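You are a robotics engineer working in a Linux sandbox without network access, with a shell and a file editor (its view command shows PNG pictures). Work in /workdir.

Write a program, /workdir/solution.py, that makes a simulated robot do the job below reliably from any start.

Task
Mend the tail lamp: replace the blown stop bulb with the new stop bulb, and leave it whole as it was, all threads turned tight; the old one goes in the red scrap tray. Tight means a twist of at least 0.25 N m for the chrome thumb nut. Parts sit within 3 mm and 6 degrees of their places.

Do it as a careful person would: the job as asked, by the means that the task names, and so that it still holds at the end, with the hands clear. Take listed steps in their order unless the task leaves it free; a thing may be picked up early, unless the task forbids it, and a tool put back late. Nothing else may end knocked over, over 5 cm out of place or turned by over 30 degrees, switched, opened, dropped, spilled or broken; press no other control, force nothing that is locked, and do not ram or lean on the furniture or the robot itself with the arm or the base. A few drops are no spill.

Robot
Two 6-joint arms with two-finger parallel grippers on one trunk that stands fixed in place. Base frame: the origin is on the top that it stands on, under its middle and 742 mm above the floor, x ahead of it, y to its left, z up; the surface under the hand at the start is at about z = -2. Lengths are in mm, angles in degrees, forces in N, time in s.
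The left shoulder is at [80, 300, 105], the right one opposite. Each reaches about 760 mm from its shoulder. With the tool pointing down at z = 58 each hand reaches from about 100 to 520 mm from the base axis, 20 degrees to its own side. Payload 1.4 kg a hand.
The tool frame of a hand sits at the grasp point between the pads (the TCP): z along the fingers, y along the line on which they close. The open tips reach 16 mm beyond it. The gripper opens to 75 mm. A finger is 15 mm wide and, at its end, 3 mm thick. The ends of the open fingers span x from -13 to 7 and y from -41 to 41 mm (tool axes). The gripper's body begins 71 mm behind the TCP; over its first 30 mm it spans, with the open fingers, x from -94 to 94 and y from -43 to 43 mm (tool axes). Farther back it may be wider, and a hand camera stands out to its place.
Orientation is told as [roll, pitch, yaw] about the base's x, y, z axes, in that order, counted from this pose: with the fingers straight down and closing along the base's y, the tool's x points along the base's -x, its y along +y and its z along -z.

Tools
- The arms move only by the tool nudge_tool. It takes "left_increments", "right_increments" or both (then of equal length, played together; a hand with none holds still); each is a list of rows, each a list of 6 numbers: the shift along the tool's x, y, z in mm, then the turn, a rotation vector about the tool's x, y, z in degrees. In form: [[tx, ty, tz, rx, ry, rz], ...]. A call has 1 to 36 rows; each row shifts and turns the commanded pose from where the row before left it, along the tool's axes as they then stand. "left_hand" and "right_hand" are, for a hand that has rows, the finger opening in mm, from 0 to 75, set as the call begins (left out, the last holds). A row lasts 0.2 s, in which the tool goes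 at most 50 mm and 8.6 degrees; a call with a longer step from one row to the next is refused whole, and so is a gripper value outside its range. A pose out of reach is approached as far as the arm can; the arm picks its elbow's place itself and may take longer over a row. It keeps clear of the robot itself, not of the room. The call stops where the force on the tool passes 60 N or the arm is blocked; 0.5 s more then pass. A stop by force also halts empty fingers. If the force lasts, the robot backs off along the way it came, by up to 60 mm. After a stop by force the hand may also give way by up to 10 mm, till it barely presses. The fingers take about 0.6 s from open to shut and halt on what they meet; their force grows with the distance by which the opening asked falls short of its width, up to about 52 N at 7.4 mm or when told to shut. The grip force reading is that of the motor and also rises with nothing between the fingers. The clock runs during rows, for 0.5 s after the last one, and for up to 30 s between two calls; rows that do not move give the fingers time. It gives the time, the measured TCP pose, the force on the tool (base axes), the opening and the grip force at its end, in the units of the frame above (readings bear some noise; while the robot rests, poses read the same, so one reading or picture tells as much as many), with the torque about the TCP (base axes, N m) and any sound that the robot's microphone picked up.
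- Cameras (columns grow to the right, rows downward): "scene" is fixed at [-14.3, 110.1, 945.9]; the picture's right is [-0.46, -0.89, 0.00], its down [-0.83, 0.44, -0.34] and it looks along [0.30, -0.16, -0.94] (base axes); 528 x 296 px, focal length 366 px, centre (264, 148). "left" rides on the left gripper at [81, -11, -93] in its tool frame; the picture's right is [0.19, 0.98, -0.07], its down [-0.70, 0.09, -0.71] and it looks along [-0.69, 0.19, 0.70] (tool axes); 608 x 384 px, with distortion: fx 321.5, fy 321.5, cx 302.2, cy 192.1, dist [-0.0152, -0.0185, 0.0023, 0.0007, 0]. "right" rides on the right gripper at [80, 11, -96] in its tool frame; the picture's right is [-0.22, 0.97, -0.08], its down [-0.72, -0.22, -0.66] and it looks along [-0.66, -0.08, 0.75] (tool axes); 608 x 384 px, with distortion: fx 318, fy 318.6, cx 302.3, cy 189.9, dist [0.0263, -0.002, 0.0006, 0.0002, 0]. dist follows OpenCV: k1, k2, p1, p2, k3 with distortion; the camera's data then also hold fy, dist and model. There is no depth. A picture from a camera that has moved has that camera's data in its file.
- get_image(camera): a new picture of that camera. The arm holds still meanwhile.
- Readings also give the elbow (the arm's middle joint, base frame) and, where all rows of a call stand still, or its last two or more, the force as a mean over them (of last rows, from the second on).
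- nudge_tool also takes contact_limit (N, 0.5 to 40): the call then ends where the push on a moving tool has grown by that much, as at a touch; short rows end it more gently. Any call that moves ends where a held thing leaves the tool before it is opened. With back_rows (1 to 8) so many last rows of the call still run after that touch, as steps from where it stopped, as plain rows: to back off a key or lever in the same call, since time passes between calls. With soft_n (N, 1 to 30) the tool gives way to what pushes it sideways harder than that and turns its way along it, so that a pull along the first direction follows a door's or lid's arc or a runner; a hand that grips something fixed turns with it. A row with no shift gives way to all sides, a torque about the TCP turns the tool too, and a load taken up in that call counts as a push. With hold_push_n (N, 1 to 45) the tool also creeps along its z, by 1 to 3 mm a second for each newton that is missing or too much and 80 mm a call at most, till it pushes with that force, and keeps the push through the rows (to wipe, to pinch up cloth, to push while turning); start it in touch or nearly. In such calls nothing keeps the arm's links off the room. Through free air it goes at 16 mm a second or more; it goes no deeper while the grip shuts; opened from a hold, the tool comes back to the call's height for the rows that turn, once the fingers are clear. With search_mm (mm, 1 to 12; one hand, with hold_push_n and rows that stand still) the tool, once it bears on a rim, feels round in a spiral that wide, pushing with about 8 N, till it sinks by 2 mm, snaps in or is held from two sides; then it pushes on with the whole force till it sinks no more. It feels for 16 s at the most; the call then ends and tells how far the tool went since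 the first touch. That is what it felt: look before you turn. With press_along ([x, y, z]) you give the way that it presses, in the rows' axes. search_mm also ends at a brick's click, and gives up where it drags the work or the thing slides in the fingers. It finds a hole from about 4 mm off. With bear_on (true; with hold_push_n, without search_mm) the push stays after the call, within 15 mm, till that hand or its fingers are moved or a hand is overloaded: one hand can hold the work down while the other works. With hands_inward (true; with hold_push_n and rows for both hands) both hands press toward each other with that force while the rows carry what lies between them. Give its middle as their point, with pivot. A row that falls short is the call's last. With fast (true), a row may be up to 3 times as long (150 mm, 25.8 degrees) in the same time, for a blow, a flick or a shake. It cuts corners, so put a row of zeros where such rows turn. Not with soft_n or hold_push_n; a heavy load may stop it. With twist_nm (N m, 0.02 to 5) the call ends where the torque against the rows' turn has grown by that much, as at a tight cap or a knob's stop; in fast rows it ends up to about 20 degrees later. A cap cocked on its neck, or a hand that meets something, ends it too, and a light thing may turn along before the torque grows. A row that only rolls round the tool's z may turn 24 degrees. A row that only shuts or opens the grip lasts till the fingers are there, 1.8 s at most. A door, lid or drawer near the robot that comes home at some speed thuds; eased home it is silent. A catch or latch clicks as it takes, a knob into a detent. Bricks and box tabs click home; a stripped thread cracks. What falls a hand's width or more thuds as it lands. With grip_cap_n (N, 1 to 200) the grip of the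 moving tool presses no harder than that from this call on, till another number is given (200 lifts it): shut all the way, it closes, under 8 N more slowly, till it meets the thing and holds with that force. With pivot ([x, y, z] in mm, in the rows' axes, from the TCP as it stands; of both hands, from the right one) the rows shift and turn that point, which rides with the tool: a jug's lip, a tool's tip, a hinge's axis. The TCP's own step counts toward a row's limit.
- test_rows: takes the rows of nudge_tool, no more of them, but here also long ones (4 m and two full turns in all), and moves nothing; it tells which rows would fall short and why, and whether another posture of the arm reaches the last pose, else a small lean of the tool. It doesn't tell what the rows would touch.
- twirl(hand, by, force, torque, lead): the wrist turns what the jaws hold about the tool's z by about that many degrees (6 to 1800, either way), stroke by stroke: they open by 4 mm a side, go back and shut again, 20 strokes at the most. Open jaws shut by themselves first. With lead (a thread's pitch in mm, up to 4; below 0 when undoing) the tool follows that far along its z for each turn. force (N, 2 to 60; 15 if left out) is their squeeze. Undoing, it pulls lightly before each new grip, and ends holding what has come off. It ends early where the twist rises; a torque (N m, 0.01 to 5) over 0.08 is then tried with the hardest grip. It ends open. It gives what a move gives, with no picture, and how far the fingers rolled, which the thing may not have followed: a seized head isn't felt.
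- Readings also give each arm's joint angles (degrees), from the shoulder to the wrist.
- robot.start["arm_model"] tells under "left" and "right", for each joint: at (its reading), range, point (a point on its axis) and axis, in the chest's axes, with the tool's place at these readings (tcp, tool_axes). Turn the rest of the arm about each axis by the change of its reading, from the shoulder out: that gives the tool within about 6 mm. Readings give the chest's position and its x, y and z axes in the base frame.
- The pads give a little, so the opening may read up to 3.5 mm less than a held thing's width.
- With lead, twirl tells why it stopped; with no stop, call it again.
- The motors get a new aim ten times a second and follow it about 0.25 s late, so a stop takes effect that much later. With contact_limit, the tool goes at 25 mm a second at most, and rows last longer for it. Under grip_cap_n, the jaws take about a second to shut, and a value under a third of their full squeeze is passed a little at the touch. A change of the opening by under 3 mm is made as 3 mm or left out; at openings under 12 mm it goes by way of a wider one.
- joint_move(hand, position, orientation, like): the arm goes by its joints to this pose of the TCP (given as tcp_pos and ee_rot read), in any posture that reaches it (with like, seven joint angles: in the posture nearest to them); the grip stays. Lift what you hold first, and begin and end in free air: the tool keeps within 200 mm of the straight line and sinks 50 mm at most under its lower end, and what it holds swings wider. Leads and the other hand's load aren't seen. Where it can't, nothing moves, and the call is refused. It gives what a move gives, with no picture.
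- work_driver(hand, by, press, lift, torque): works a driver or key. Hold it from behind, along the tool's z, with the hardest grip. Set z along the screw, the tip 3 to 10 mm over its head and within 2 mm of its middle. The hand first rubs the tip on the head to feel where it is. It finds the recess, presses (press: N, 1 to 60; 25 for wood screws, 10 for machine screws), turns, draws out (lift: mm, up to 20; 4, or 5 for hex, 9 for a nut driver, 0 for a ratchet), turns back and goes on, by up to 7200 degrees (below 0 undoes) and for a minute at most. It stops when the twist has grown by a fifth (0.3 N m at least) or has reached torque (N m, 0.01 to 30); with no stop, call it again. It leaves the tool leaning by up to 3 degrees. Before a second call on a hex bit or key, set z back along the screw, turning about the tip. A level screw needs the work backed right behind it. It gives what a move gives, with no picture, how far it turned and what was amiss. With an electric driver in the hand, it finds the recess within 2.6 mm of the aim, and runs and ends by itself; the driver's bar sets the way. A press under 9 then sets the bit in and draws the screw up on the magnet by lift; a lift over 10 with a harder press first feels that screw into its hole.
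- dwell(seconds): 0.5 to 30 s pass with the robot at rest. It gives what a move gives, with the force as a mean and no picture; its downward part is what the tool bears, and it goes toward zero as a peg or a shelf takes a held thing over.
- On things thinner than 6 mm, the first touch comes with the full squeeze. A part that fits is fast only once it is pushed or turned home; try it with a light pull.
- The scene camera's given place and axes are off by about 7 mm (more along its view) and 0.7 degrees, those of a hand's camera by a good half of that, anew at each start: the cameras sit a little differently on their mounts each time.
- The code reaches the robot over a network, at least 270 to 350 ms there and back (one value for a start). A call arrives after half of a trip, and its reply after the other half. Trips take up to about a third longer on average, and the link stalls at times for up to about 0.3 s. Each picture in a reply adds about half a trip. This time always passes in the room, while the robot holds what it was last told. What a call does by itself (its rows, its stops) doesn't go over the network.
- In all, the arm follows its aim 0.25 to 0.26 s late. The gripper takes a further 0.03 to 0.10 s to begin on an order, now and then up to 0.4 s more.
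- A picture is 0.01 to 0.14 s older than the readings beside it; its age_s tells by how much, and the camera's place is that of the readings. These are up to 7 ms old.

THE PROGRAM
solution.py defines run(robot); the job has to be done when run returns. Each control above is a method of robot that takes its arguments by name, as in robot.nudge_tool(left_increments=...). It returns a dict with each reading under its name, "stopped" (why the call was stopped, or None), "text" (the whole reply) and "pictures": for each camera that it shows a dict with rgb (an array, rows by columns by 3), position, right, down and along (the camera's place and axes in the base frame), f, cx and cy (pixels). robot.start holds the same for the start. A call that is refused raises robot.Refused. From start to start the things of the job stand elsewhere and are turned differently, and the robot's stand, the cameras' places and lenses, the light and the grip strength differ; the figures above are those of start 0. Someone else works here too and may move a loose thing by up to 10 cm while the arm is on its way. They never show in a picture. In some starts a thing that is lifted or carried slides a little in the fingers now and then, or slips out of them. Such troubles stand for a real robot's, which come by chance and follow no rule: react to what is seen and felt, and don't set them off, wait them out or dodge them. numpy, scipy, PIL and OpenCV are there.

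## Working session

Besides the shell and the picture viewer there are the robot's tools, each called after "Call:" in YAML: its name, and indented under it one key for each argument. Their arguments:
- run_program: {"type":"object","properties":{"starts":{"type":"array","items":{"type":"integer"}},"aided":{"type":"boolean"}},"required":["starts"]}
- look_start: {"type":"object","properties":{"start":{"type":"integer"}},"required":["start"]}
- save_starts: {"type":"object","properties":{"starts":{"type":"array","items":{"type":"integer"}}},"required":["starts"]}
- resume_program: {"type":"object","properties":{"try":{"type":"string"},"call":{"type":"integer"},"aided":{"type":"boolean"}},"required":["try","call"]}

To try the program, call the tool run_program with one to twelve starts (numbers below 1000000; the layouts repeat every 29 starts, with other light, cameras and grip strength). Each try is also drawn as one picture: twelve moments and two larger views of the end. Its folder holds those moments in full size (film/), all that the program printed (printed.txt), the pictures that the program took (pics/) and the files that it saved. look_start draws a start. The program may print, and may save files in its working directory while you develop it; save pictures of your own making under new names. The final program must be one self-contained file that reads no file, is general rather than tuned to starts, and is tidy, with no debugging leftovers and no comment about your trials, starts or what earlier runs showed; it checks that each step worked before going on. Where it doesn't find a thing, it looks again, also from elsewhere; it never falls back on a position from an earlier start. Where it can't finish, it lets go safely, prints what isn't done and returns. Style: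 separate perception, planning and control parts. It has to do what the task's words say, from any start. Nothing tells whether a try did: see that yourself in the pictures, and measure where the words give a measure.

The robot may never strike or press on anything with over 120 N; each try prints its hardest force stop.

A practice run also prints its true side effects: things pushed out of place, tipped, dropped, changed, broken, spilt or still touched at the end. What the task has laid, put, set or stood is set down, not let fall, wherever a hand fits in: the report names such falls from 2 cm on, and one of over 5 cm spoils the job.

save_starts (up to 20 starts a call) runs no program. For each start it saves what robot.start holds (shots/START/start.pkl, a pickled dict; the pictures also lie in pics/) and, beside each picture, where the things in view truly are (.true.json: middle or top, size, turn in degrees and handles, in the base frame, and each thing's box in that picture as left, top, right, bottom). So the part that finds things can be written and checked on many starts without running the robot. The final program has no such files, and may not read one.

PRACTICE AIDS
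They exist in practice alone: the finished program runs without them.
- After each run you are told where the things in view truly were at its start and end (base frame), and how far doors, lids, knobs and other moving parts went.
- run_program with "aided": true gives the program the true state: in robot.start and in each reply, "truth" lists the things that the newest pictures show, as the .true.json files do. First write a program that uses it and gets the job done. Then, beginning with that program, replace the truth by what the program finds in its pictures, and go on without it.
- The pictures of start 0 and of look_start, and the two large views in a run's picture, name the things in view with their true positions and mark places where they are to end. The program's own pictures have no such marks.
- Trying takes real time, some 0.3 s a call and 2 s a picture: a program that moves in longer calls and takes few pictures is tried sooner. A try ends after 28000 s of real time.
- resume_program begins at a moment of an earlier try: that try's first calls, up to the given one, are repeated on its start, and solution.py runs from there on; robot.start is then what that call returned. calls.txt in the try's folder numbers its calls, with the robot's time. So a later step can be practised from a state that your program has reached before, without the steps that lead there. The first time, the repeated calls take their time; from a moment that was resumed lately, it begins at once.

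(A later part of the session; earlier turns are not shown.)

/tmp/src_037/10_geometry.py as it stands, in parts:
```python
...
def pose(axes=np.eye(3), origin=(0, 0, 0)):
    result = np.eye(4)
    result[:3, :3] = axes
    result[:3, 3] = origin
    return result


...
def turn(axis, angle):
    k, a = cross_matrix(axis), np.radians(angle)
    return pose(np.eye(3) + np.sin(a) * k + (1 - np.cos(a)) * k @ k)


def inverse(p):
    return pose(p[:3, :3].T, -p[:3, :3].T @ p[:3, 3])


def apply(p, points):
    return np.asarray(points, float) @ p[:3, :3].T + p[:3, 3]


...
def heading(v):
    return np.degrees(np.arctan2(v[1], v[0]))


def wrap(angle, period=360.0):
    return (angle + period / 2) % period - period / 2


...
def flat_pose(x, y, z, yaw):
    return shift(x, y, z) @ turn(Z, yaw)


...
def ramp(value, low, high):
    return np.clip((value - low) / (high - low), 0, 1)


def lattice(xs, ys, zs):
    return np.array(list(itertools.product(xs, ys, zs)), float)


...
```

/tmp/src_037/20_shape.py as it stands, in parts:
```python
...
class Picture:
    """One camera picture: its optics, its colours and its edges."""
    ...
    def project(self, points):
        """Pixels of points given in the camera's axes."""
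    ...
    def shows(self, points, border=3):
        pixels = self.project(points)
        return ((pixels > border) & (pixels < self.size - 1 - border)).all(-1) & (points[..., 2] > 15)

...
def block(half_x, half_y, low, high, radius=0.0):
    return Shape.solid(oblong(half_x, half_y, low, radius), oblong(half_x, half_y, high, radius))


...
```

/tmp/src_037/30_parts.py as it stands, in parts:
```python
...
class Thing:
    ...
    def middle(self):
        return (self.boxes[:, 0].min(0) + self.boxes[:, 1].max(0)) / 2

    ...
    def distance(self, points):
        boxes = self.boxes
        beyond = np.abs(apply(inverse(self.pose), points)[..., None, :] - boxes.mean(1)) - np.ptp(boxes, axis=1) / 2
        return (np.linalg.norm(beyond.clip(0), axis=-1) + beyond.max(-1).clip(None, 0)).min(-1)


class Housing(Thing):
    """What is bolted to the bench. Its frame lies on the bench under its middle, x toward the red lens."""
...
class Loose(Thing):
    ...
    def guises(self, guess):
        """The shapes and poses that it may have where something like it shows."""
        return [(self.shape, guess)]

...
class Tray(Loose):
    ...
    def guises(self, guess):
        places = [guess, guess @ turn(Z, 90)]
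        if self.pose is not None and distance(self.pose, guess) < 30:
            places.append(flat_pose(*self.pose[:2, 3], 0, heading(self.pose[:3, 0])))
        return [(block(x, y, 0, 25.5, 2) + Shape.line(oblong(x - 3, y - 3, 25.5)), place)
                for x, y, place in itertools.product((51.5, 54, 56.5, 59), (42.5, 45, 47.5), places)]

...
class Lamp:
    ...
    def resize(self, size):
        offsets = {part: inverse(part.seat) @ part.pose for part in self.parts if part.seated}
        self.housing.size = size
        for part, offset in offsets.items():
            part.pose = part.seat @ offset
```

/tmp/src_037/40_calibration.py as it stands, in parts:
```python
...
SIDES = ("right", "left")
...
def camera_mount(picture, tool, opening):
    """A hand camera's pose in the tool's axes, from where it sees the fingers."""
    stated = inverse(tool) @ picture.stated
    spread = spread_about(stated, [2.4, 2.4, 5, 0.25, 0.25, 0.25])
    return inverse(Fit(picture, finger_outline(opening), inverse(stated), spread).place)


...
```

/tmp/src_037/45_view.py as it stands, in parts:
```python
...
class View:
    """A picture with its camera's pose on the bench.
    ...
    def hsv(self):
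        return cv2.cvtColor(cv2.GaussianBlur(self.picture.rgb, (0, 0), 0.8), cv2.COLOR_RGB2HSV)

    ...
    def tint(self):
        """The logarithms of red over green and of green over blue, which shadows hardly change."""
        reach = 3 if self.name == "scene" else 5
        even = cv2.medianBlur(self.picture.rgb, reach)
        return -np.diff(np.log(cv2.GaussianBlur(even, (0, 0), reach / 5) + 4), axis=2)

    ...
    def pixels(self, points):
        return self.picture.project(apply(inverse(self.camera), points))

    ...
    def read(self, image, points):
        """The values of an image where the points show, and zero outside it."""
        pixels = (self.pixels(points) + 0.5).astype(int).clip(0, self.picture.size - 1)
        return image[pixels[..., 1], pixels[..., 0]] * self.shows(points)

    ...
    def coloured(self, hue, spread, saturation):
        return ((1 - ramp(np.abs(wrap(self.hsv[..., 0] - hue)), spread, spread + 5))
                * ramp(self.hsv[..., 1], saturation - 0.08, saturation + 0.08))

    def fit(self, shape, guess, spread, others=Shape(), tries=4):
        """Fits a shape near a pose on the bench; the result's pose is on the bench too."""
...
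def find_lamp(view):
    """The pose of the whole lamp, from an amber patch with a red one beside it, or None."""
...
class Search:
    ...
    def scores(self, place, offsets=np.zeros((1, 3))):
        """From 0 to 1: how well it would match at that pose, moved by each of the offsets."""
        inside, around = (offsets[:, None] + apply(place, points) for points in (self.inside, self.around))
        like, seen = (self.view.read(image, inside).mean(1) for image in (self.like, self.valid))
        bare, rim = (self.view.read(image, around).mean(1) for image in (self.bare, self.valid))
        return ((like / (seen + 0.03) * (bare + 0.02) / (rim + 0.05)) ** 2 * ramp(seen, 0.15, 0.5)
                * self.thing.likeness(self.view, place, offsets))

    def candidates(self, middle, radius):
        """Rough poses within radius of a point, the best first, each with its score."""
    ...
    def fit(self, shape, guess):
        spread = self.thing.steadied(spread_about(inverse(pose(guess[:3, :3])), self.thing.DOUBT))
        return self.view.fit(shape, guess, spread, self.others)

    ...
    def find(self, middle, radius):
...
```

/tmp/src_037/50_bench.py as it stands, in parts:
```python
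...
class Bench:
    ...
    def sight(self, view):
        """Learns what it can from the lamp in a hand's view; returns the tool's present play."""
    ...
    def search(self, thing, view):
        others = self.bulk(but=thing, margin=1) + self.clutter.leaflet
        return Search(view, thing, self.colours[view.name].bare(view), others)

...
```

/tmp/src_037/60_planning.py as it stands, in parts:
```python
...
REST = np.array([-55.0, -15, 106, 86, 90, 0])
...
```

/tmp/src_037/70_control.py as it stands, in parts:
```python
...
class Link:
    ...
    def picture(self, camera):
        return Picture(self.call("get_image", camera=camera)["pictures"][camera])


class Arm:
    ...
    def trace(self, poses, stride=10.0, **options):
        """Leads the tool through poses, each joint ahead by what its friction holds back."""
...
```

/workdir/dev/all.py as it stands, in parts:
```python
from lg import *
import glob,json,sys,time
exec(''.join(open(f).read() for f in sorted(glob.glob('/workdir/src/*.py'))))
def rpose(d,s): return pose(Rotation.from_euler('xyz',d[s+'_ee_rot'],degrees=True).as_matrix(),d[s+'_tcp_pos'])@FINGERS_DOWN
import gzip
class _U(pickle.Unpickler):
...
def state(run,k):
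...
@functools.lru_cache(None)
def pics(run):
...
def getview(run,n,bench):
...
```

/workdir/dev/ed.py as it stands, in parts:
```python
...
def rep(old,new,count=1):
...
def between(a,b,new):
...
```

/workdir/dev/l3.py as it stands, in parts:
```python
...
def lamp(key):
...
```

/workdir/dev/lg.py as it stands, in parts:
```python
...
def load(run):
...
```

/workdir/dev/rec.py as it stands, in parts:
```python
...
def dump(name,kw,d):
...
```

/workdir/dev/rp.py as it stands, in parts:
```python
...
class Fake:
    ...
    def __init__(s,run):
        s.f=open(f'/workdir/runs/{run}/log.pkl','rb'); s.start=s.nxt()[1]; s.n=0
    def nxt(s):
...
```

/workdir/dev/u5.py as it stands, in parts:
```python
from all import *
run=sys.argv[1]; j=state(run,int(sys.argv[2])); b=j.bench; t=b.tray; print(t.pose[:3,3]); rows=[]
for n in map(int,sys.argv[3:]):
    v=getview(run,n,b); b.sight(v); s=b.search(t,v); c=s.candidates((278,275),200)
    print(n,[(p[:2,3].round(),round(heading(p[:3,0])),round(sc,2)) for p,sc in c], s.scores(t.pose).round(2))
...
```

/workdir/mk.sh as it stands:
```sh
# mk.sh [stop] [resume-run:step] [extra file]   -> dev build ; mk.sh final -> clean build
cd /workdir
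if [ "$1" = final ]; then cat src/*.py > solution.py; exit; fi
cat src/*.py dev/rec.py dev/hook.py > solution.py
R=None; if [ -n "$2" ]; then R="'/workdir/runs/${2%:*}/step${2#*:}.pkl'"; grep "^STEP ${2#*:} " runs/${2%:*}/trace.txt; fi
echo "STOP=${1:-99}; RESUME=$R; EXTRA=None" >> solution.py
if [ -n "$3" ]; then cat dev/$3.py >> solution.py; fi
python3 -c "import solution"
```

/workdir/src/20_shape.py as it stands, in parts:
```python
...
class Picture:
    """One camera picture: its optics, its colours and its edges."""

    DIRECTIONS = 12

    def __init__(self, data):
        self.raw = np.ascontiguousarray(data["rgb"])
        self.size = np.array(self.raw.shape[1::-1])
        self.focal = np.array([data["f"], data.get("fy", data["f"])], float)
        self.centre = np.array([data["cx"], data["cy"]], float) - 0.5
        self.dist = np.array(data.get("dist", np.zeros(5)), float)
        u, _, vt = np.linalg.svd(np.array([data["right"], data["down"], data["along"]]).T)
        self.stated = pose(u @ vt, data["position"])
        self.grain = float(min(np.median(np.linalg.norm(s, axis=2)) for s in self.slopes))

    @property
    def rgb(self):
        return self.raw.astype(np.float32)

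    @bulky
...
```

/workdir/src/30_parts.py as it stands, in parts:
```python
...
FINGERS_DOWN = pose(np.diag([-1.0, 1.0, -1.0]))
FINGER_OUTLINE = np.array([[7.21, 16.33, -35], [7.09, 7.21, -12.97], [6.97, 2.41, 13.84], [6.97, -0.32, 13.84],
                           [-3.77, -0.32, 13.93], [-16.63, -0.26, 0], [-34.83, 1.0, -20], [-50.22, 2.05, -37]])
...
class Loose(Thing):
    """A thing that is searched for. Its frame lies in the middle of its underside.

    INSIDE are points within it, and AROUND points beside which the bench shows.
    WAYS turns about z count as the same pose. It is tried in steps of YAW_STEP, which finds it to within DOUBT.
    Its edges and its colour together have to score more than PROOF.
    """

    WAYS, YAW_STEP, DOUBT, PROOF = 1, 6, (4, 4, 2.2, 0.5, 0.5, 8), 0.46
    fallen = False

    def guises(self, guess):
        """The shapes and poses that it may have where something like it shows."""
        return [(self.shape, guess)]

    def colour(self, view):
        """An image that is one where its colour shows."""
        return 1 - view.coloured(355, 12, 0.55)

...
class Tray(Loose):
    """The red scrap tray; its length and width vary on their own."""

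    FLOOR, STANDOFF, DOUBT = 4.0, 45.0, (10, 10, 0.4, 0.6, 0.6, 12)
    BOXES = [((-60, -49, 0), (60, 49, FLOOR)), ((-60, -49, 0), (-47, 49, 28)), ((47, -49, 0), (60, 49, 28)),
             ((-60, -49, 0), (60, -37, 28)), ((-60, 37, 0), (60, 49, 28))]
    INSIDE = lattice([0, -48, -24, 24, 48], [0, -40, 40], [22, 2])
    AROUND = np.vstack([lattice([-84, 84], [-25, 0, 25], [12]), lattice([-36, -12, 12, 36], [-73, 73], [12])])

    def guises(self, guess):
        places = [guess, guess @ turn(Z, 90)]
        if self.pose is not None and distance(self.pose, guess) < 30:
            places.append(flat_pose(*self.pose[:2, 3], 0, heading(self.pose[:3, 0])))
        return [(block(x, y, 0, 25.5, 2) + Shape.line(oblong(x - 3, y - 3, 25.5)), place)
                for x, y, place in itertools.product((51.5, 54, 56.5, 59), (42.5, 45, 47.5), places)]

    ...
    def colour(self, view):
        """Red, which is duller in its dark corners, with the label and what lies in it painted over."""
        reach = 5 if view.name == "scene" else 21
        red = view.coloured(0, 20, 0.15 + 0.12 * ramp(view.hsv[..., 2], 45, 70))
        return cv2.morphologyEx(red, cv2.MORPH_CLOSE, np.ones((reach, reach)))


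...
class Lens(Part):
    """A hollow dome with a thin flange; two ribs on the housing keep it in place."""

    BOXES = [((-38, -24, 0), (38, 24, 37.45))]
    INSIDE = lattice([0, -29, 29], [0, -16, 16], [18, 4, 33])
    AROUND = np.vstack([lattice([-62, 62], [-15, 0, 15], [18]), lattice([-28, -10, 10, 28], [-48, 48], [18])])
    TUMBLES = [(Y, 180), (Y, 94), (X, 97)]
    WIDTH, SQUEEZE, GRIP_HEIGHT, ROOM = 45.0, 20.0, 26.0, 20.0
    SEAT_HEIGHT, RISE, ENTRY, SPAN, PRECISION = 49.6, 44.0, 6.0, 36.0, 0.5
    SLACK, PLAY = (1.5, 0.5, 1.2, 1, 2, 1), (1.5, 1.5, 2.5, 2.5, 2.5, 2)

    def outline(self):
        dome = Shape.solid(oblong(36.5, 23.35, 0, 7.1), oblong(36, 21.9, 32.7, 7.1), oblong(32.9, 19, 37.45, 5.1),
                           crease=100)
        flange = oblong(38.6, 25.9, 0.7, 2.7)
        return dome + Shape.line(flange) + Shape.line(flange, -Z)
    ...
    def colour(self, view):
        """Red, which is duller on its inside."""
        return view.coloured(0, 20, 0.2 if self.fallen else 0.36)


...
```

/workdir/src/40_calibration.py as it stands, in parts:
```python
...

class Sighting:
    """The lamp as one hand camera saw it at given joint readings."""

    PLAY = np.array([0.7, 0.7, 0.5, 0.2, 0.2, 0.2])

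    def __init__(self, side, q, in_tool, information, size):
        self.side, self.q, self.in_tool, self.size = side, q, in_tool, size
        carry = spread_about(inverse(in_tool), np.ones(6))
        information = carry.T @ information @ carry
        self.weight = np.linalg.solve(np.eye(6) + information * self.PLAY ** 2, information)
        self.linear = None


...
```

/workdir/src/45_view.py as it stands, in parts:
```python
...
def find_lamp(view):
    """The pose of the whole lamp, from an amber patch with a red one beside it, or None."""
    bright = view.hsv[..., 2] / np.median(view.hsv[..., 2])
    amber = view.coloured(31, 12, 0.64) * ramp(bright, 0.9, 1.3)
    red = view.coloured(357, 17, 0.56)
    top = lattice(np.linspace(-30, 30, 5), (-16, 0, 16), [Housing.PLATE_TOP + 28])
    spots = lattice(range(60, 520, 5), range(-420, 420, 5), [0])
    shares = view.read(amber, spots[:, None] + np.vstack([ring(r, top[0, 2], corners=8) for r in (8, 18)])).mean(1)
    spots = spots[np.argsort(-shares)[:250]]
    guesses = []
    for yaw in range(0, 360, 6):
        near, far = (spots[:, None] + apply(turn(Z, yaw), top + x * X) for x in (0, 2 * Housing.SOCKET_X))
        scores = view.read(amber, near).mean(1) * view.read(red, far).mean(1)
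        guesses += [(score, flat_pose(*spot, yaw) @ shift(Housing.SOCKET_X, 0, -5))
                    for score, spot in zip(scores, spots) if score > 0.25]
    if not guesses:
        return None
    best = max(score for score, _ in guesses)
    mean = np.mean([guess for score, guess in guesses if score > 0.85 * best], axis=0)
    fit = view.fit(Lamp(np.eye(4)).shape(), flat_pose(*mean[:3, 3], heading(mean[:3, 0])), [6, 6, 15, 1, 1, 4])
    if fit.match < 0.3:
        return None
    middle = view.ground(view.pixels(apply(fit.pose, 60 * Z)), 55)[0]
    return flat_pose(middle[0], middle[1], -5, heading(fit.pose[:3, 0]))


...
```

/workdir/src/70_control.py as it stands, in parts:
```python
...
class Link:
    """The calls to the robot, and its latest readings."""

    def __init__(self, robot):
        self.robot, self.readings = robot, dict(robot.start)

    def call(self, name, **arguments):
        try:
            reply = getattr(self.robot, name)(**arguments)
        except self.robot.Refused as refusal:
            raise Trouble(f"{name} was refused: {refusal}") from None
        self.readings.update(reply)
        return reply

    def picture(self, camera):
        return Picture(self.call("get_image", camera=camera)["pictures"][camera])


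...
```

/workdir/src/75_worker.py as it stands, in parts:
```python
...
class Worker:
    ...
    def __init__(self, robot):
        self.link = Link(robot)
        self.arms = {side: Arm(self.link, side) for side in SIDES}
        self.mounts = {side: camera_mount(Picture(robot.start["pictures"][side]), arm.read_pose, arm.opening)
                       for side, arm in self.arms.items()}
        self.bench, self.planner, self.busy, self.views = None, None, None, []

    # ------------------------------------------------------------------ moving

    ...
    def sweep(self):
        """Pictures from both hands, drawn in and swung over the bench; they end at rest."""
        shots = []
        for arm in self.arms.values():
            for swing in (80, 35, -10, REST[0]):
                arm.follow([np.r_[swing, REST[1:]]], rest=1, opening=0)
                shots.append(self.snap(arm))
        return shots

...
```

```bash
cd /workdir/dev; cat > u6.py <<'E'
from all import *
import re,os
# gather colour samples: fingers, tray, bench, lenses
out={}
def med(v,pts):
    pts=pts[v.shows(pts)]; px=(v.pixels(pts)+.5).astype(int).clip(0,v.picture.size-1)
    return np.median(cv2.GaussianBlur(v.picture.rgb,(0,0),1)[px[:,1],px[:,0]],axis=0) if len(pts)>3 else np.full(3,np.nan)
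for run in sys.argv[2:]:
    run=os.path.basename(run)
    try: j=state(run,1)
    except Exception as e: continue
    b=j.bench; T=open(f'/workdir/runs/{run}/trace.txt').read(); m=re.search(r'confirm scrap tray (\d+)',T)
    if not m: continue
    n0=int(m.group(1)); R=[]
    for n in [n0]+[int(x) for x in re.findall(r'sight (\d+)',T)[8:14]]:
        v=getview(run,n,b); tool=v.camera@inverse(b.calibration.mounts[v.name]); o=v.rd[v.name+'_gripper_width']
        fp=np.array([[7,s*(o/2+y),z] for s in(1,-1) for z in range(-34,-10,2) for y in(2,3,4,5)])
        pl=b.lamp.lens; top=lattice([-20,0,20],[-10,0,10],[37])
        R.append(dict(n=n,cam=v.name,finger=med(v,apply(tool,fp)),tray=med(v,apply(b.tray.pose,lattice([-20,0,20],[-15,0,15],[5]))),lens=med(v,apply(pl.pose,top)),amber=med(v,apply(b.lamp.amber_lens.pose,top)),bench=b.colours[v.name].mean,small=cv2.resize(v.picture.raw,None,fx=.5,fy=.5,interpolation=cv2.INTER_AREA)))
    out[run]=R; pics.cache_clear()
pickle.dump(out,open(sys.argv[1],'wb'))
E
export OMP_NUM_THREADS=1; (timeout 500 python u6.py /tmp/ca.pkl ../runs/02[02]* ../runs/03[012]* & timeout 500 python u6.py /tmp/cb.pkl ../runs/03[3467]*; wait); cat > u7.py <<'E'
import pickle,numpy as np,cv2
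np.set_printoptions(precision=2,suppress=True,linewidth=200)
D={**pickle.load(open('/tmp/ca.pkl','rb')),**pickle.load(open('/tmp/cb.pkl','rb'))}
D={k[9:]:v for k,v in D.items()}
t=lambda c:-np.diff(np.log(c))
def hs(c):
    h=cv2.cvtColor(np.float32([[c]]),cv2.COLOR_RGB2HSV)[0,0]; return f'{(h[0]+180)%360-180:4.0f}/{h[1]:.2f}'
if __name__=='__main__':
  for k,R in sorted(D.items(),key=lambda kv:float(hs(kv[1][0]['tray'])[:4])):
    r=R[0]; f=np.array([t(x['finger']) for x in R if x['cam']==r['cam']]); w=np.median([x['finger'] for x in R if x['cam']==r['cam']],axis=0)
    print(k,r['cam'][0],hs(r['tray']),'->',hs(r['tray']/w*50),'fing',int(r['finger'][1]),t(w),f.std(0),'bench',r['bench'])
E
python u7.py
```

```text
144 l  -11/0.41 ->   -4/0.37 fing 58 [ 0.06 -0.09] [0.01 0.01] bench [0.21 0.07]
117 l   -8/0.45 ->  -13/0.43 fing 68 [0.04 0.04] [0.01 0.01] bench [0.13 0.3 ]
122 l   -7/0.47 ->   -6/0.41 fing 67 [ 0.1  -0.03] [0.01 0.01] bench [0.15 0.17]
175 l   -6/0.36 ->   -8/0.36 fing 61 [-0.01  0.02] [0.01 0.01] bench [0.19 0.16]
191 l   -5/0.37 ->   -7/0.36 fing 53 [0.02 0.02] [0. 0.] bench [0.19 0.11]
221 l   -4/0.37 ->   -4/0.35 fing 65 [ 0.02 -0.  ] [0.01 0.01] bench [0.08 0.19]
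205 l   -2/0.42 ->   -7/0.36 fing 60 [0.11 0.04] [0.01 0.01] bench [0.29 0.2 ]
207 l   -2/0.41 ->   -6/0.43 fing 66 [-0.04  0.05] [0.02 0.01] bench [0.01 0.3 ]
213 l   -1/0.45 ->   -7/0.46 fing 62 [-0.03  0.09] [0.01 0.01] bench [0.15 0.22]
139 l    0/0.41 ->   -5/0.40 fing 71 [0.02 0.05] [0.02 0.01] bench [0.23 0.19]
188 l   -0/0.40 ->   -6/0.43 fing 61 [-0.05  0.07] [0.01 0.02] bench [0.05 0.47]
124 l    1/0.44 ->   -3/0.44 fing 63 [-0.02  0.04] [0.01 0.02] bench [0.07 0.25]
137 l    1/0.49 ->   -6/0.45 fing 73 [0.05 0.1 ] [0.02 0.01] bench [0.16 0.24]
180 l    1/0.53 ->   -4/0.46 fing 61 [0.12 0.08] [0.01 0.01] bench [0.22 0.23]
219 l    1/0.43 ->    1/0.42 fing 57 [0.02 0.  ] [0.01 0.01] bench [0.1  0.24]
223 l    1/0.48 ->   -2/0.41 fing 58 [0.11 0.03] [0.01 0.01] bench [0.28 0.2 ]
133 l    3/0.49 ->   -5/0.43 fing 56 [0.06 0.12] [0.01 0.02] bench [0.1  0.34]
184 l    3/0.37 ->   -3/0.34 fing 71 [0.02 0.06] [0.01 0.01] bench [0.11 0.34]
123 l    4/0.53 ->    1/0.42 fing 54 [0.14 0.06] [0.01 0.  ] bench [0.23 0.4 ]
143 l    4/0.52 ->    2/0.47 fing 60 [0.05 0.04] [0.01 0.01] bench [0.15 0.3 ]
134 l    5/0.43 ->   -1/0.42 fing 63 [-0.04  0.08] [0.02 0.01] bench [0.15 0.2 ]
164 l    5/0.45 ->    6/0.47 fing 56 [-0.03 -0.01] [0.01 0.02] bench [0.18 0.07]
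138 r    6/0.51 ->    6/0.41 fing 64 [0.14 0.03] [0.01 0.01] bench [0.27 0.22]
140 l    7/0.38 ->   -5/0.36 fing 65 [-0.04  0.11] [0.01 0.02] bench [0.03 0.4 ]
142 l    7/0.61 ->    8/0.55 fing 63 [0.11 0.02] [0.01 0.01] bench [0.22 0.13]
229 l    7/0.51 ->    3/0.47 fing 63 [0.01 0.07] [0.01 0.01] bench [0.11 0.25]
136 l    9/0.55 ->    0/0.45 fing 59 [0.03 0.16] [0.01 0.  ] bench [0.14 0.25]
141 l    9/0.54 ->    7/0.52 fing 73 [0.01 0.05] [0.01 0.01] bench [0.07 0.31]
186 l    9/0.50 ->    4/0.45 fing 56 [0.   0.09] [0.01 0.01] bench [0.2  0.26]
120 l   10/0.47 ->   11/0.45 fing 62 [ 0.04 -0.01] [0.02 0.01] bench [0.11 0.24]
215 l   10/0.57 ->    7/0.52 fing 79 [0.05 0.07] [0.02 0.01] bench [0.12 0.52]
121 l   11/0.47 ->    8/0.47 fing 75 [-0.03  0.05] [0.01 0.01] bench [0.06 0.23]
125 l   11/0.47 ->   10/0.40 fing 60 [0.07 0.05] [0.01 0.01] bench [0.21 0.14]
126 l   11/0.39 ->    7/0.48 fing 75 [-0.15  0.  ] [0.02 0.01] bench [-0.08  0.23]
159 l   11/0.54 ->    5/0.48 fing 66 [0.01 0.11] [0.01 0.01] bench [0.14 0.19]
202 l   12/0.44 ->    6/0.39 fing 61 [-0.    0.09] [0.   0.01] bench [0.17 0.21]
306 l   12/0.52 ->    9/0.47 fing 69 [0.02 0.07] [0.02 0.01] bench [0.14 0.31]
116 l   13/0.50 ->    5/0.42 fing 66 [0.01 0.14] [0.02 0.01] bench [0.11 0.45]
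118 l   13/0.43 ->   11/0.40 fing 66 [0.02 0.03] [0.01 0.01] bench [0.2  0.22]
167 r   13/0.54 ->   16/0.51 fing 63 [ 0.08 -0.03] [0.01 0.01] bench [0.1  0.28]
177 l   13/0.57 ->   16/0.56 fing 54 [ 0.06 -0.03] [0.01 0.01] bench [0.1  0.26]
227 l   13/0.46 ->    5/0.38 fing 82 [0.03 0.11] [0.01 0.01] bench [0.16 0.23]
226 l   14/0.54 ->   11/0.49 fing 64 [0.01 0.09] [0.01 0.01] bench [0.14 0.17]
228 l   14/0.51 ->    5/0.45 fing 76 [-0.05  0.15] [0.   0.01] bench [0.06 0.34]
209 l   16/0.54 ->   11/0.50 fing 69 [-0.01  0.11] [0.01 0.01] bench [0.17 0.31]
211 l   17/0.42 ->   12/0.47 fing 60 [-0.11  0.03] [0.01 0.  ] bench [0.03 0.21]
224 l   24/0.56 ->   17/0.53 fing 71 [-0.07  0.15] [0.01 0.01] bench [-0.04  0.38]
```

```bash
cd /workdir/dev && python - <<'E'
from u7 import *
ref=np.exp([0.025,0,-0.055])
def H(c):
    h=cv2.cvtColor(np.float32([[c]]),cv2.COLOR_RGB2HSV)[0,0]; return (h[0]+180)%360-180,h[1]
for key in('tray','lens','amber'):
    A=[]
    for k,R in D.items():
        for cam in('left','right'):
            S=[x for x in (R[:1] if key=='tray' else R[1:]) if x['cam']==cam and np.isfinite(x[key]).all()]
            if S:
                w=np.median([x['finger'] for x in R if x['cam']==cam],axis=0); c=np.median([x[key] for x in S],axis=0)
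                A.append([*H(c),*H(c/w*ref*60)])
    print(key,'\n',np.percentile(A,[0,5,50,95,100],axis=0).T)
E
sed -i 's/t=b.tray;/t=eval(os.environ.get("T","b.tray"));/; s/s.candidates((278,275),200)/s.candidates(t.pose[:2,3],200)/; s/^from all import \*/from all import *\nimport os/' u5.py; T=b.lamp.lens python u5.py 037_start226 7 291 295 299
```

```text
tray 
 [[-11.03  -6.47   6.61  15.47  23.88]
 [  0.36   0.37   0.47   0.57   0.61]
 [ -7.58  -1.75   6.01  15.92  17.76]
 [  0.37   0.38   0.47   0.56   0.59]]
lens 
 [[-13.19  -6.83   3.59  12.18  13.83]
 [  0.16   0.56   0.67   0.76   0.78]
 [-10.87  -7.47   4.85  10.87  14.43]
 [  0.19   0.56   0.67   0.77   0.79]]
amber 
 [[12.75 17.16 26.2  33.2  34.04]
 [ 0.58  0.66  0.75  0.83  0.88]
 [16.36 18.4  26.45 30.84 33.19]
 [ 0.58  0.66  0.74  0.84  0.88]]
[370.48 156.72  -2.95]
291 [(array([380., 155.]), 161, np.float64(0.87)), (array([413., 179.]), 24, np.float64(0.26))] [0.58]
 hsv [array([ 9.95, 10.38, 10.7 ]), array([0.66, 0.7 , 0.73]), array([116.  , 128.93, 137.53])]
295 [(array([381., 155.]), 159, np.float64(0.87)), (array([368., 121.]), 123, np.float64(0.25))] [0.52]
 hsv [array([ 9.86, 10.5 , 11.04]), array([0.64, 0.7 , 0.73]), array([106.18, 118.58, 129.35])]
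299 [(array([373., 157.]), 70, np.float64(0.86)), (array([386., 193.]), 76, np.float64(0.28)), (array([413., 155.]), 6, np.float64(0.27))] [0.57]
 hsv [array([ 9.78, 10.4 , 11.02]), array([0.62, 0.69, 0.72]), array([109.96, 127.38, 142.67])]
```

View /workdir/dev/m.png

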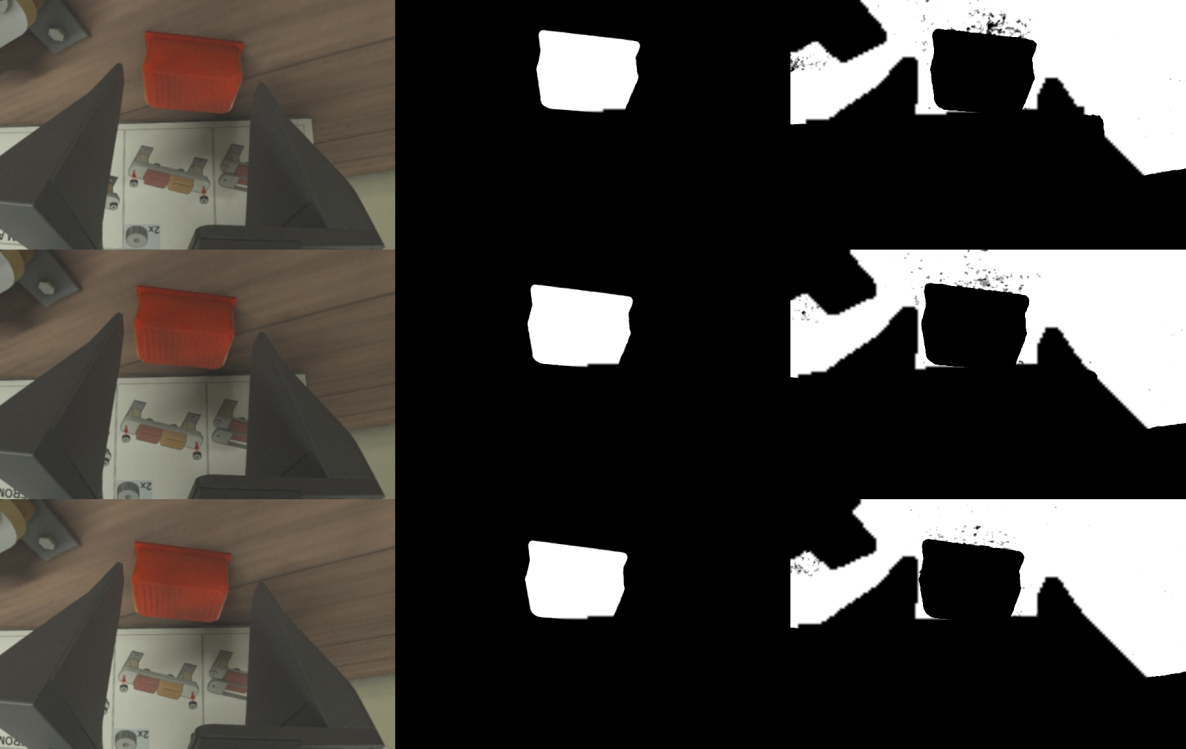

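```bash
cd /workdir/dev && cat > e1.py <<'E'
from ed import *
rep('''    """One camera picture: its optics, its colours and its edges."""

    DIRECTIONS = 12

    def __init__(self, data):
        self.raw = np.ascontiguousarray(data["rgb"])
''','''    """One camera picture: its optics, its edges and its colours, which are multiplied by gains."""

    DIRECTIONS = 12

    def __init__(self, data, gains=1.0):
        self.raw, self.gains = np.ascontiguousarray(data["rgb"]), gains
''')
rep("        return self.raw.astype(np.float32)\n","        return (self.raw * self.gains).astype(np.float32)\n")
rep('''class Sighting:''','''def white_balance(picture, mount, opening):
    """The gains that take out a hand camera's colour cast, from the grey of the fingers."""
    faces = lattice([7], np.outer([1, -1], opening / 2 + np.arange(2, 6)).ravel(), range(-34, -10, 2))
    columns, rows = (picture.project(apply(inverse(mount), faces)) + 0.5).astype(int).clip(0, picture.size - 1).T
    gains = FINGER_COLOUR / (np.median(cv2.GaussianBlur(picture.rgb, (0, 0), 1)[rows, columns], axis=0) + 1)
    return np.clip(gains / gains.mean(), 0.85, 1.15)


class Sighting:''')
rep('''FINGER_OUTLINE = np.array(''','''FINGER_COLOUR = np.array([66.0, 64.5, 61.0])
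FINGER_OUTLINE = np.array(''')
rep('''    """The calls to the robot, and its latest readings."""''','''    """The calls to the robot, its latest readings and the colour gains of its cameras."""''')
rep("self.robot, self.readings = robot, dict(robot.start)","self.robot, self.readings, self.gains = robot, dict(robot.start), {}")
rep('''camera=camera)["pictures"][camera])''','''camera=camera)["pictures"][camera], self.gains.get(camera, 1.0))''')
between("        self.mounts = {side: camera_mount(","        self.bench, self.planner, self.busy",'''        self.mounts = {}
        for side, arm in self.arms.items():
            picture = Picture(robot.start["pictures"][side])
            self.mounts[side] = camera_mount(picture, arm.read_pose, arm.opening)
            self.link.gains[side] = white_balance(picture, self.mounts[side], arm.opening)
''')
rep("red = view.coloured(0, 20, 0.15 +","red = view.coloured(4, 22, 0.15 +")
rep("return view.coloured(0, 20, 0.2 if","return view.coloured(1, 20, 0.2 if")
rep('''    amber = view.coloured(31, 12, 0.64) * ramp(bright, 0.9, 1.3)
    red = view.coloured(357, 17, 0.56)
''','''    amber = view.coloured(29, 14, 0.62) * ramp(bright, 0.9, 1.3)
    red = view.coloured(359, 18, 0.55)
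''')
rep('''    return flat_pose(middle[0], middle[1], -5, heading(fit.pose[:3, 0]))
''','''    redness = [np.median(view.read(view.tint[..., 0], apply(fit.pose, top + end * Housing.SOCKET_X * X)))
               for end in (1, -1)]
    return flat_pose(middle[0], middle[1], -5, heading(fit.pose[:3, 0]) + 180 * np.argmax(redness))
''')
rep('''        """The shapes and poses that it may have where something like it shows."""
        return [(self.shape, guess)]
''','''        """The shapes and poses that it may have where something like it shows."""
        places = [guess @ turn(Z, yaw) for yaw in self.MISTAKABLE]
        if self.pose is not None and distance(self.pose, guess) < 30 and not self.fallen:
            places.append(self.pose)
        return [(self.shape, place) for place in places]
''')
between('''        places = [guess, guess @ turn(Z, 90)]''',"        return [(block(x, y, 0, 25.5, 2)",'''        places = [flat_pose(*place[:2, 3], 0, heading(place[:3, 0])) for _, place in super().guises(guess)]
''')
rep('''    WAYS turns about z count as the same pose. It is tried in steps of YAW_STEP, which finds it to within DOUBT.
    Its edges and its colour together have to score more than PROOF.
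    """

    WAYS, YAW_STEP, DOUBT, PROOF = 1, 6, (4, 4, 2.2, 0.5, 0.5, 8), 0.46
''','''    WAYS turns about z count as the same pose. It is tried in steps of YAW_STEP, which finds it to within DOUBT,
    or turned by one of the MISTAKABLE angles. Its edges and its colour together have to score more than PROOF.
    """

    WAYS, YAW_STEP, DOUBT, MISTAKABLE, PROOF = 1, 6, (4, 4, 2.2, 0.5, 0.5, 8), [0], 0.46
''')
rep("FLOOR, STANDOFF, DOUBT = 4.0, 45.0, (10, 10, 0.4, 0.6, 0.6, 12)","FLOOR, STANDOFF, DOUBT, MISTAKABLE = 4.0, 45.0, (10, 10, 0.4, 0.6, 0.6, 12), [0, 90]")
rep("    TUMBLES = [(Y, 180), (Y, 94), (X, 97)]\n","    MISTAKABLE, TUMBLES = [0, 90], [(Y, 180), (Y, 94), (X, 97)]\n")
E
python e1.py; grep -n "Picture" hook.py | cut -c1-220
cat > u8.py <<'E'
from all import *
run='037_start226'; b=state(run,7).bench; t=b.lamp.lens
for n in (291,295,299,301,305,331):
    v=getview(run,n,b); b.sight(v); s=b.search(t,v); g=s.candidates(t.pose[:2,3],200)[0][0]
    print(n,[(f.pose[:3,3].round(1),round(heading(f.pose[:3,0])),round(f.merit,2),f.count) for f in (s.fit(*x) for x in t.guises(g))], s.find(t.pose[:3,3],200) is not None)
E
python u8.py | sed 's/np.float64//g;s/array//g'
```

```text
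291 [(([378.6, 142.3,   0.5]), 159, (0.29), 174), (([371.9, 158.7,   0.2]), -112, (0.55), 175), (([372. , 158.7,   0.1]), -112, (0.55), 175)] True
295 [(([378.9, 142.1,   0. ]), 158, (0.31), 173), (([371.9, 159.1,   0.6]), -112, (0.56), 177), (([372. , 159. ,   0.5]), -112, (0.56), 177)] True
299 [(([372. , 158.7,  -0. ]), 68, (0.55), 173), (([378.5, 142.3,   0.2]), 159, (0.26), 168), (([372.1, 158.6,  -0.1]), -112, (0.55), 173)] True
301 [(([379.2, 141.9,  -1.7]), 159, (0.31), 129), (([371.1, 159. ,   0.5]), -112, (0.45), 115), (([371.3, 158.9,   0.4]), -112, (0.48), 115)] True
305 [(([378.2, 142.7,   0.6]), 159, (0.29), 175), (([371.7, 159.2,   0. ]), -112, (0.55), 178), (([371.8, 159.2,   0. ]), -112, (0.56), 178)] True
331 [(([371.6, 160. ,   1.3]), 68, (0.61), 65), (([356.8, 149.8,  -3.5]), 158, (0.38), 64), (([374.4, 157.7,  -2.9]), -112, (0.61), 66)] True
```

```bash
cd /workdir/dev && cat > u9.py <<'E'
from all import *
import re,os
import all as A
for run in sys.argv[1:]:
    run=os.path.basename(run)
    try: j=state(run,1)
    except Exception as e: continue
    b=j.bench; T=open(f'/workdir/runs/{run}/trace.txt').read()
    with open(f'/workdir/runs/{run}/log.pkl','rb') as f: st=pickle.load(f)[2]
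    G={}
    for s in SIDES:
        p=st['pictures'][s]; G[s]=white_balance(Picture(dict(p,rgb=cv2.imdecode(np.frombuffer(p['png'],np.uint8),1)[...,::-1])),b.calibration.mounts[s],st[s+'_gripper_width'])
    def gv(n):
        v=getview(run,n,b); v.picture.gains=G.get(v.name,1.0); return v
    P=list(pics(run))[:9]; o=''
    for n in P[8:]+P[:8]:
        v=gv(n); p=find_lamp(View(v.name,v.picture,v.picture.stated)); L=b.lamp.housing.pose
        o+='.' if p is None else 'o' if distance(p,L)<45 and abs(wrap(heading(p[:3,0])-heading(L[:3,0])))<15 else f'X{distance(p,L):.0f}/{abs(wrap(heading(p[:3,0])-heading(L[:3,0]))):.0f} '
    t=b.tray; was=t.pose; r=[]
    for n in [int(x) for x in re.findall(r'confirm scrap tray (\d+)',T)][:2]:
        v=gv(n); t.pose=None; s=b.search(t,v); p=s.find(was[:3,3],200); r.append('NO' if p is None else f'{distance(p,was):.0f}/{s.scores(p)[0]:.2f}')
    print(run[9:],o,*r,end=' | ',flush=True); pics.cache_clear()
E
export OMP_NUM_THREADS=1; (timeout 570 python u9.py ../runs/03[0123]* > /tmp/a.txt 2>&1 & timeout 570 python u9.py ../runs/03[467]* ../runs/022* > /tmp/b.txt 2>&1; wait); cat /tmp/a.txt /tmp/b.txt
```

```text
133 o.X47/1 ..X30/178 o.. NO | 134 ooo...o.. NO NO | 136 o.o..oo.. NO NO | 137 ooo..oo.. 2/0.75 1/0.65 | 138 .oX10/180 ...... NO NO | 139 ooo..X49/1 X45/1 .. 1/0.87 4/0.69 | 140 ooo...o.. NO NO | 141 o.X47/3 ..oo.. NO NO | 142 ooo...o.. NO NO | 144 o.X41/174 ..oo.. NO NO | 133 o.X47/1 ...o.. NO NO | 143 o....oo.. NO NO | 144 o....oo.. NO NO | 159 ooo..oo.. NO NO | 164 oX64/1 X64/1 ..oo.. 0/0.08 1/0.46 | 167 ooX16/175 ..X57/3 o.. NO NO | 175 o....oo.. 0/0.85 2/0.50 | 177 o....oo.. 2/0.59 2/0.26 | 180 o....oo.. NO NO | 184 ooo..oo.. 0/0.87 2/0.28 | 186 ooo...X60/2 .. NO 7/0.40 | 188 ooo..oo.. NO NO | 191 o.o...o.. 0/0.60 NO |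 202 o.X47/3 ..oo.. 1/0.52 5/0.30 | 175 o....oo.. 2/0.84 2/0.50 | 202 o.X47/3 ..oo.. 1/0.38 1/0.41 | 205 o.o...oX25/173 . NO NO | 207 o.o..oo.. NO 1/0.44 | 209 o....oo.. NO NO | 211 o.o..oo.. NO NO | 213 ooo..X47/3 X46/3 .. NO 3/0.47 | 215 X61/2 .....o.. 0/0.88 NO | 219 ooo..oo.. 1/0.87 NO | 306 ooo..oo.. 0/0.87 NO | 219 ooo..oo.. 1/0.87 NO | 221 ooo..oo.. 0/0.83 1/0.52 | 223 o.o..oo.. NO NO | 224 .oo..o... NO NO | 226 ooo..oo.. 0/0.18 NO | 227 ooo...o.. 8/0.44 NO | 228 o....X46/4 o.. NO NO | 229 oX49/3 o...o.. 0/0.66 13/0.37 | 121 o.o...o.. NO NO | 122 o....oo.. NO NO | 123 ooo..oo.. NO NO | 124 o.o..oo.. NO NO | 125 .oo..X59/6 X50/6 .. NO NO | 126 ooo..X49/177 o.. NO 8/0.17 | 
```

```bash
cd /workdir/dev && cat > u10.py <<'E'
from all import *
import re,os
for run in sys.argv[1:]:
    b=state(run,1).bench; T=open(f'/workdir/runs/{run}/trace.txt').read()
    with open(f'/workdir/runs/{run}/log.pkl','rb') as f: st=pickle.load(f)[2]
    G={}
    for s in SIDES:
        p=st['pictures'][s]; G[s]=white_balance(Picture(dict(p,rgb=cv2.imdecode(np.frombuffer(p['png'],np.uint8),1)[...,::-1])),b.calibration.mounts[s],st[s+'_gripper_width'])
    n=int(re.findall(r'confirm scrap tray (\d+)',T)[0]); t=b.tray; was=t.pose; t.pose=None; print(run,G,re.findall(r'confirm scrap tray .*',T)[0])
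    for g in (0,1):
        v=getview(run,n,b)
        if g: v.picture.gains=G[v.name]
        s=b.search(t,v); c=s.candidates(was[:2,3],200); print(s.scores(was),[(p[:2,3].round(),round(heading(p[:3,0])),round(sc,2)) for p,sc in c])
        if c: print(np.array([s.fit(*x).merit for x in t.guises(c[0][0])]).round(2))
E
python u10.py 037_start224 037_start223
```

```text
037_start224 {'right': array([1.03, 0.96, 1.01]), 'left': array([1.04, 0.94, 1.03])} confirm scrap tray 34 m0.00 score 0 NO 
[0.69] [(array([268., 289.]), 175, np.float64(0.7)), (array([309., 287.]), 156, np.float64(0.25))]
[0.55 0.4  0.52 0.41 0.44 0.43 0.54 0.4  0.52 0.4  0.45 0.42 0.6  0.39 0.58 0.39 0.48 0.42 0.5  0.38 0.49 0.39 0.4  0.41]
[0.] []
037_start223 {'right': array([0.99, 1.03, 0.97]), 'left': array([0.97, 1.03, 0.99])} confirm scrap tray 35 m0.61 score 0.88 [285.5 342.6  -1.3] tilt 0.5 yaw -137.3 
[0.88] [(array([295., 336.]), 129, np.float64(0.88)), (array([319., 317.]), 140, np.float64(0.37)), (array([273., 308.]), 102, np.float64(0.3))]
[0.5  0.53 0.5  0.59 0.49 0.64 0.51 0.45 0.51 0.52 0.51 0.55 0.51 0.44 0.52 0.5  0.51 0.54 0.51 0.45 0.52 0.49 0.51 0.54]
[0.] []
```

```bash
cd /workdir/dev && cat > u11.py <<'E'
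from all import *
rows=[]
for run,i in (('030_start133',5),('030_start138',2),('031_start144',2),('032_start167',2),('034_start205',7),('022_start126',5)):
    run=glob.glob('/workdir/runs/0'+run[1]+'*'+run[3:])[0].split('/')[-1]
    b=state(run,1).bench; P=list(pics(run))[:9]; v=getview(run,(P[8:]+P[:8])[i],b); L=b.lamp.housing.pose
    f0=View.fit; F=[]
    View.fit=lambda *a,**k:(F.append(f0(*a,**k)),F[-1])[1]
    w=View(v.name,v.picture,v.picture.stated); p=find_lamp(w); View.fit=f0
    top = lattice(np.linspace(-30, 30, 5), (-16, 0, 16), [Housing.PLATE_TOP + 28])
    if F: print(run,round(wrap(heading(F[0].pose[:3,0])-heading(L[:3,0]))),round(F[0].match,2),[(w.shows(q).mean().round(2),np.median(w.read(w.tint[...,0],q)).round(2)) for q in (apply(F[0].pose,top+e*39.65*X) for e in (1,-1))])
    pics.cache_clear()
E
python u11.py | sed 's/np.float..//g'
```

```text
030_start133 -2 0.43 [((1.0), (0.07)), ((1.0), (0.62))]
030_start138 0 0.65 [((1.0), (0.13)), ((1.0), (0.73))]
031_start144 6 0.3 [((1.0), (0.65)), ((1.0), (0.66))]
032_start167 5 0.69 [((1.0), (0.53)), ((1.0), (0.62))]
034_start205 7 0.69 [((0.47), (0.0)), ((1.0), (0.72))]
```

```bash
cd /workdir/dev && cat > e1.py <<'E'
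from ed import *
between("    redness = [np.median(","\n\nclass BenchColour",'''    return flat_pose(middle[0], middle[1], -5, heading(fit.pose[:3, 0]))
''')
E
python e1.py; sed -i 's/^    def gv(n):/    for s in SIDES: b.colours[s].mean=b.colours[s].mean-np.diff(np.log(G[s]))*.96\n    def gv(n):/; s/distance(p,L)<45/distance(p,L)<66/' u9.py; export OMP_NUM_THREADS=1; (timeout 570 python u9.py ../runs/03[0123]* > /tmp/a.txt 2>&1 & timeout 570 python u9.py ../runs/03[47]* ../runs/022* > /tmp/b.txt 2>&1; wait); cat /tmp/a.txt /tmp/b.txt
```

```text
133 o.o..oo.. 1/0.86 | 134 ooo...o.. 1/0.89 3/0.57 | 136 o.o..oo.. 1/0.87 6/0.75 | 137 ooo..oo.. 1/0.82 1/0.65 | 138 .oo...... 0/0.64 NO | 139 ooo..oo.. 1/0.87 4/0.69 | 140 ooo...o.. 2/0.87 2/0.22 | 141 o.o..oo.. 0/0.88 0/0.58 | 142 ooo...o.. 0/0.88 1/0.55 | 144 o.o..oo.. 0/0.81 2/0.53 | 133 o.o...o.. 0/0.86 2/0.47 | 143 o....oo.. 0/0.88 0/0.57 | 144 o....oo.. 1/0.83 1/0.52 | 159 ooo..oo.. 0/0.81 2/0.53 | 164 ooo..oo.. 0/0.83 1/0.47 | 167 ooo..oo.. 0/0.70 1/0.29 | 175 o....oo.. 0/0.85 2/0.50 | 177 o....oo.. 0/0.88 7/0.53 | 180 o....oo.. 0/0.81 1/0.25 | 184 ooo..oo.. 0/0.87 2/0.71 | 186 ooo...o.. 0/0.88 7/0.46 | 188 ooo..oo.. 0/0.86 2/0.54 | 191 o.o...o.. 0/0.82 5/0.38 | 202 o.o..oo.. 1/0.87 0/0.50 | 175 o....oo.. 2/0.84 2/0.50 | 202 o.o..oo.. 1/0.78 1/0.60 | 205 o.o...oo. 0/0.88 2/0.57 | 207 o.o..oo.. 1/0.88 1/0.50 | 209 o....oo.. 3/0.85 4/0.20 | 211 o.o..oo.. 1/0.88 0/0.58 | 213 ooo..oo.. 1/0.88 3/0.52 | 215 o.....o.. 0/0.88 6/0.50 | 219 ooo..oo.. 1/0.87 1/0.46 | 221 ooo..oo.. 0/0.88 1/0.52 | 223 o.o..oo.. 0/0.88 5/0.71 | 224 .oo..o... 2/0.82 3/0.87 | 226 ooo..oo.. 0/0.83 1/0.65 | 227 ooo...o.. 0/0.87 NO | 228 o....oo.. 2/0.87 2/0.53 | 229 ooo...o.. 0/0.89 15/0.51 | 121 o.o...o.. 1/0.88 1/0.61 | 122 o....oo.. 1/0.82 3/0.25 | 123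 ooo..oo.. 1/0.87 6/0.40 | 124 o.o..oo.. 3/0.88 3/0.65 | 125 .oo..oo.. 2/0.88 4/0.64 | 126 ooo..oo.. 5/0.88 9/0.49 | 
```

```bash
cd /workdir/dev && cat > u11.py <<'E'
from all import *
rows=[]
for run in ('138','224','125'):
    run=glob.glob('/workdir/runs/0[23]*_start'+run)[-1].split('/')[-1]
    b=state(run,1).bench; P=list(pics(run))[:9]; L=b.lamp.housing.pose; r=[]
    for i in (8,1,5):
        w=getview(run,P[i],b)
        top = lattice(np.linspace(-30, 30, 5), (-16, 0, 16), [Housing.PLATE_TOP + 28])
        print(run,w.name,[np.array([np.median(w.read(im,q)) for im in (wrap(w.hsv[...,0]),w.hsv[...,1],w.hsv[...,2]/np.median(w.hsv[...,2]))]).round(2) for q in (apply(L,top+e*39.65*X) for e in (1,-1))])
        r.append(cv2.resize(w.picture.raw[...,::-1],(400,240),interpolation=cv2.INTER_AREA))
    rows.append(np.hstack(r)); pics.cache_clear()
cv2.imwrite('m.png',np.vstack(rows))
E
python u11.py | sed 's/np.float..//g;s/, dtype=float32//g'
```

```text
030_start138 scene [array([-10.92,   0.65,   1.3 ]), array([19.77,  0.65,  1.61])]
030_start138 right [array([-3.11,  0.65,  1.09]), array([18.71,  0.78,  1.65])]
030_start138 left [array([-7.51,  0.55,  1.57]), array([17.34,  0.58,  1.6 ])]
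037_start224 scene [array([78.23,  0.13,  1.05]), array([79.27,  0.14,  1.07])]
037_start224 right [array([9.56, 0.72, 1.44]), array([30.89,  0.78,  1.72])]
037_start224 left [array([12.54,  0.73,  1.27]), array([94.64,  0.14,  0.56])]
022_start125 scene [array([-3.19,  0.7 ,  1.63]), array([98.64,  0.03,  0.8 ])]
022_start125 right [array([-2.22,  0.72,  1.95]), array([26.29,  0.79,  2.22])]
022_start125 left [array([-2.87,  0.72,  1.86]), array([27.27,  0.76,  1.98])]
```

View /workdir/dev/m.png

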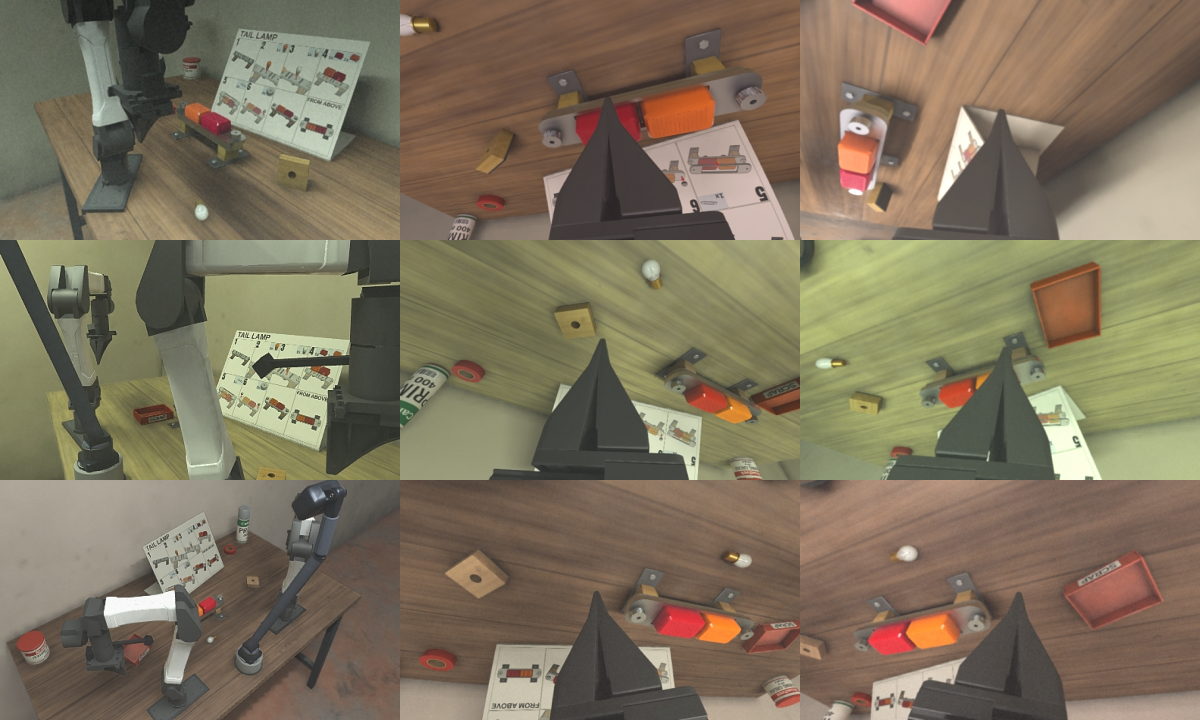

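```bash
cd /workdir/dev && cat > e1.py <<'E'
from ed import *
rep('''        self.bench, self.planner, self.busy, self.views = None, None, None, []
''','''        self.bench, self.planner, self.busy, self.views = None, None, None, []
        self.swings = itertools.cycle([(80, 35, -10), (60, 12, -32)])
''')
rep('''        """Pictures from both hands, drawn in and swung over the bench; they end at rest."""
        shots = []
        for arm in self.arms.values():
            for swing in (80, 35, -10, REST[0]):
''','''        """Pictures from both hands, drawn in and swung to other angles than the last time; they end at rest."""
        shots, swings = [], next(self.swings)
        for arm in self.arms.values():
            for swing in (*swings, REST[0]):
''')
E
python e1.py; cd ..; grep -n "step{\|pickle\|Pickler" dev/hook.py | cut -c1-260; python -V; sh mk.sh; cp -r src /tmp/src_038
```

```text
2:class _P(_pk.Pickler):
7:class _U(_pk.Unpickler):
77:                with gzip.open(f'step{k}.pkl','wb',1) as f: _P(f).dump((s,k,rec.n,_G.get('G')))
Python 3.13.15
```

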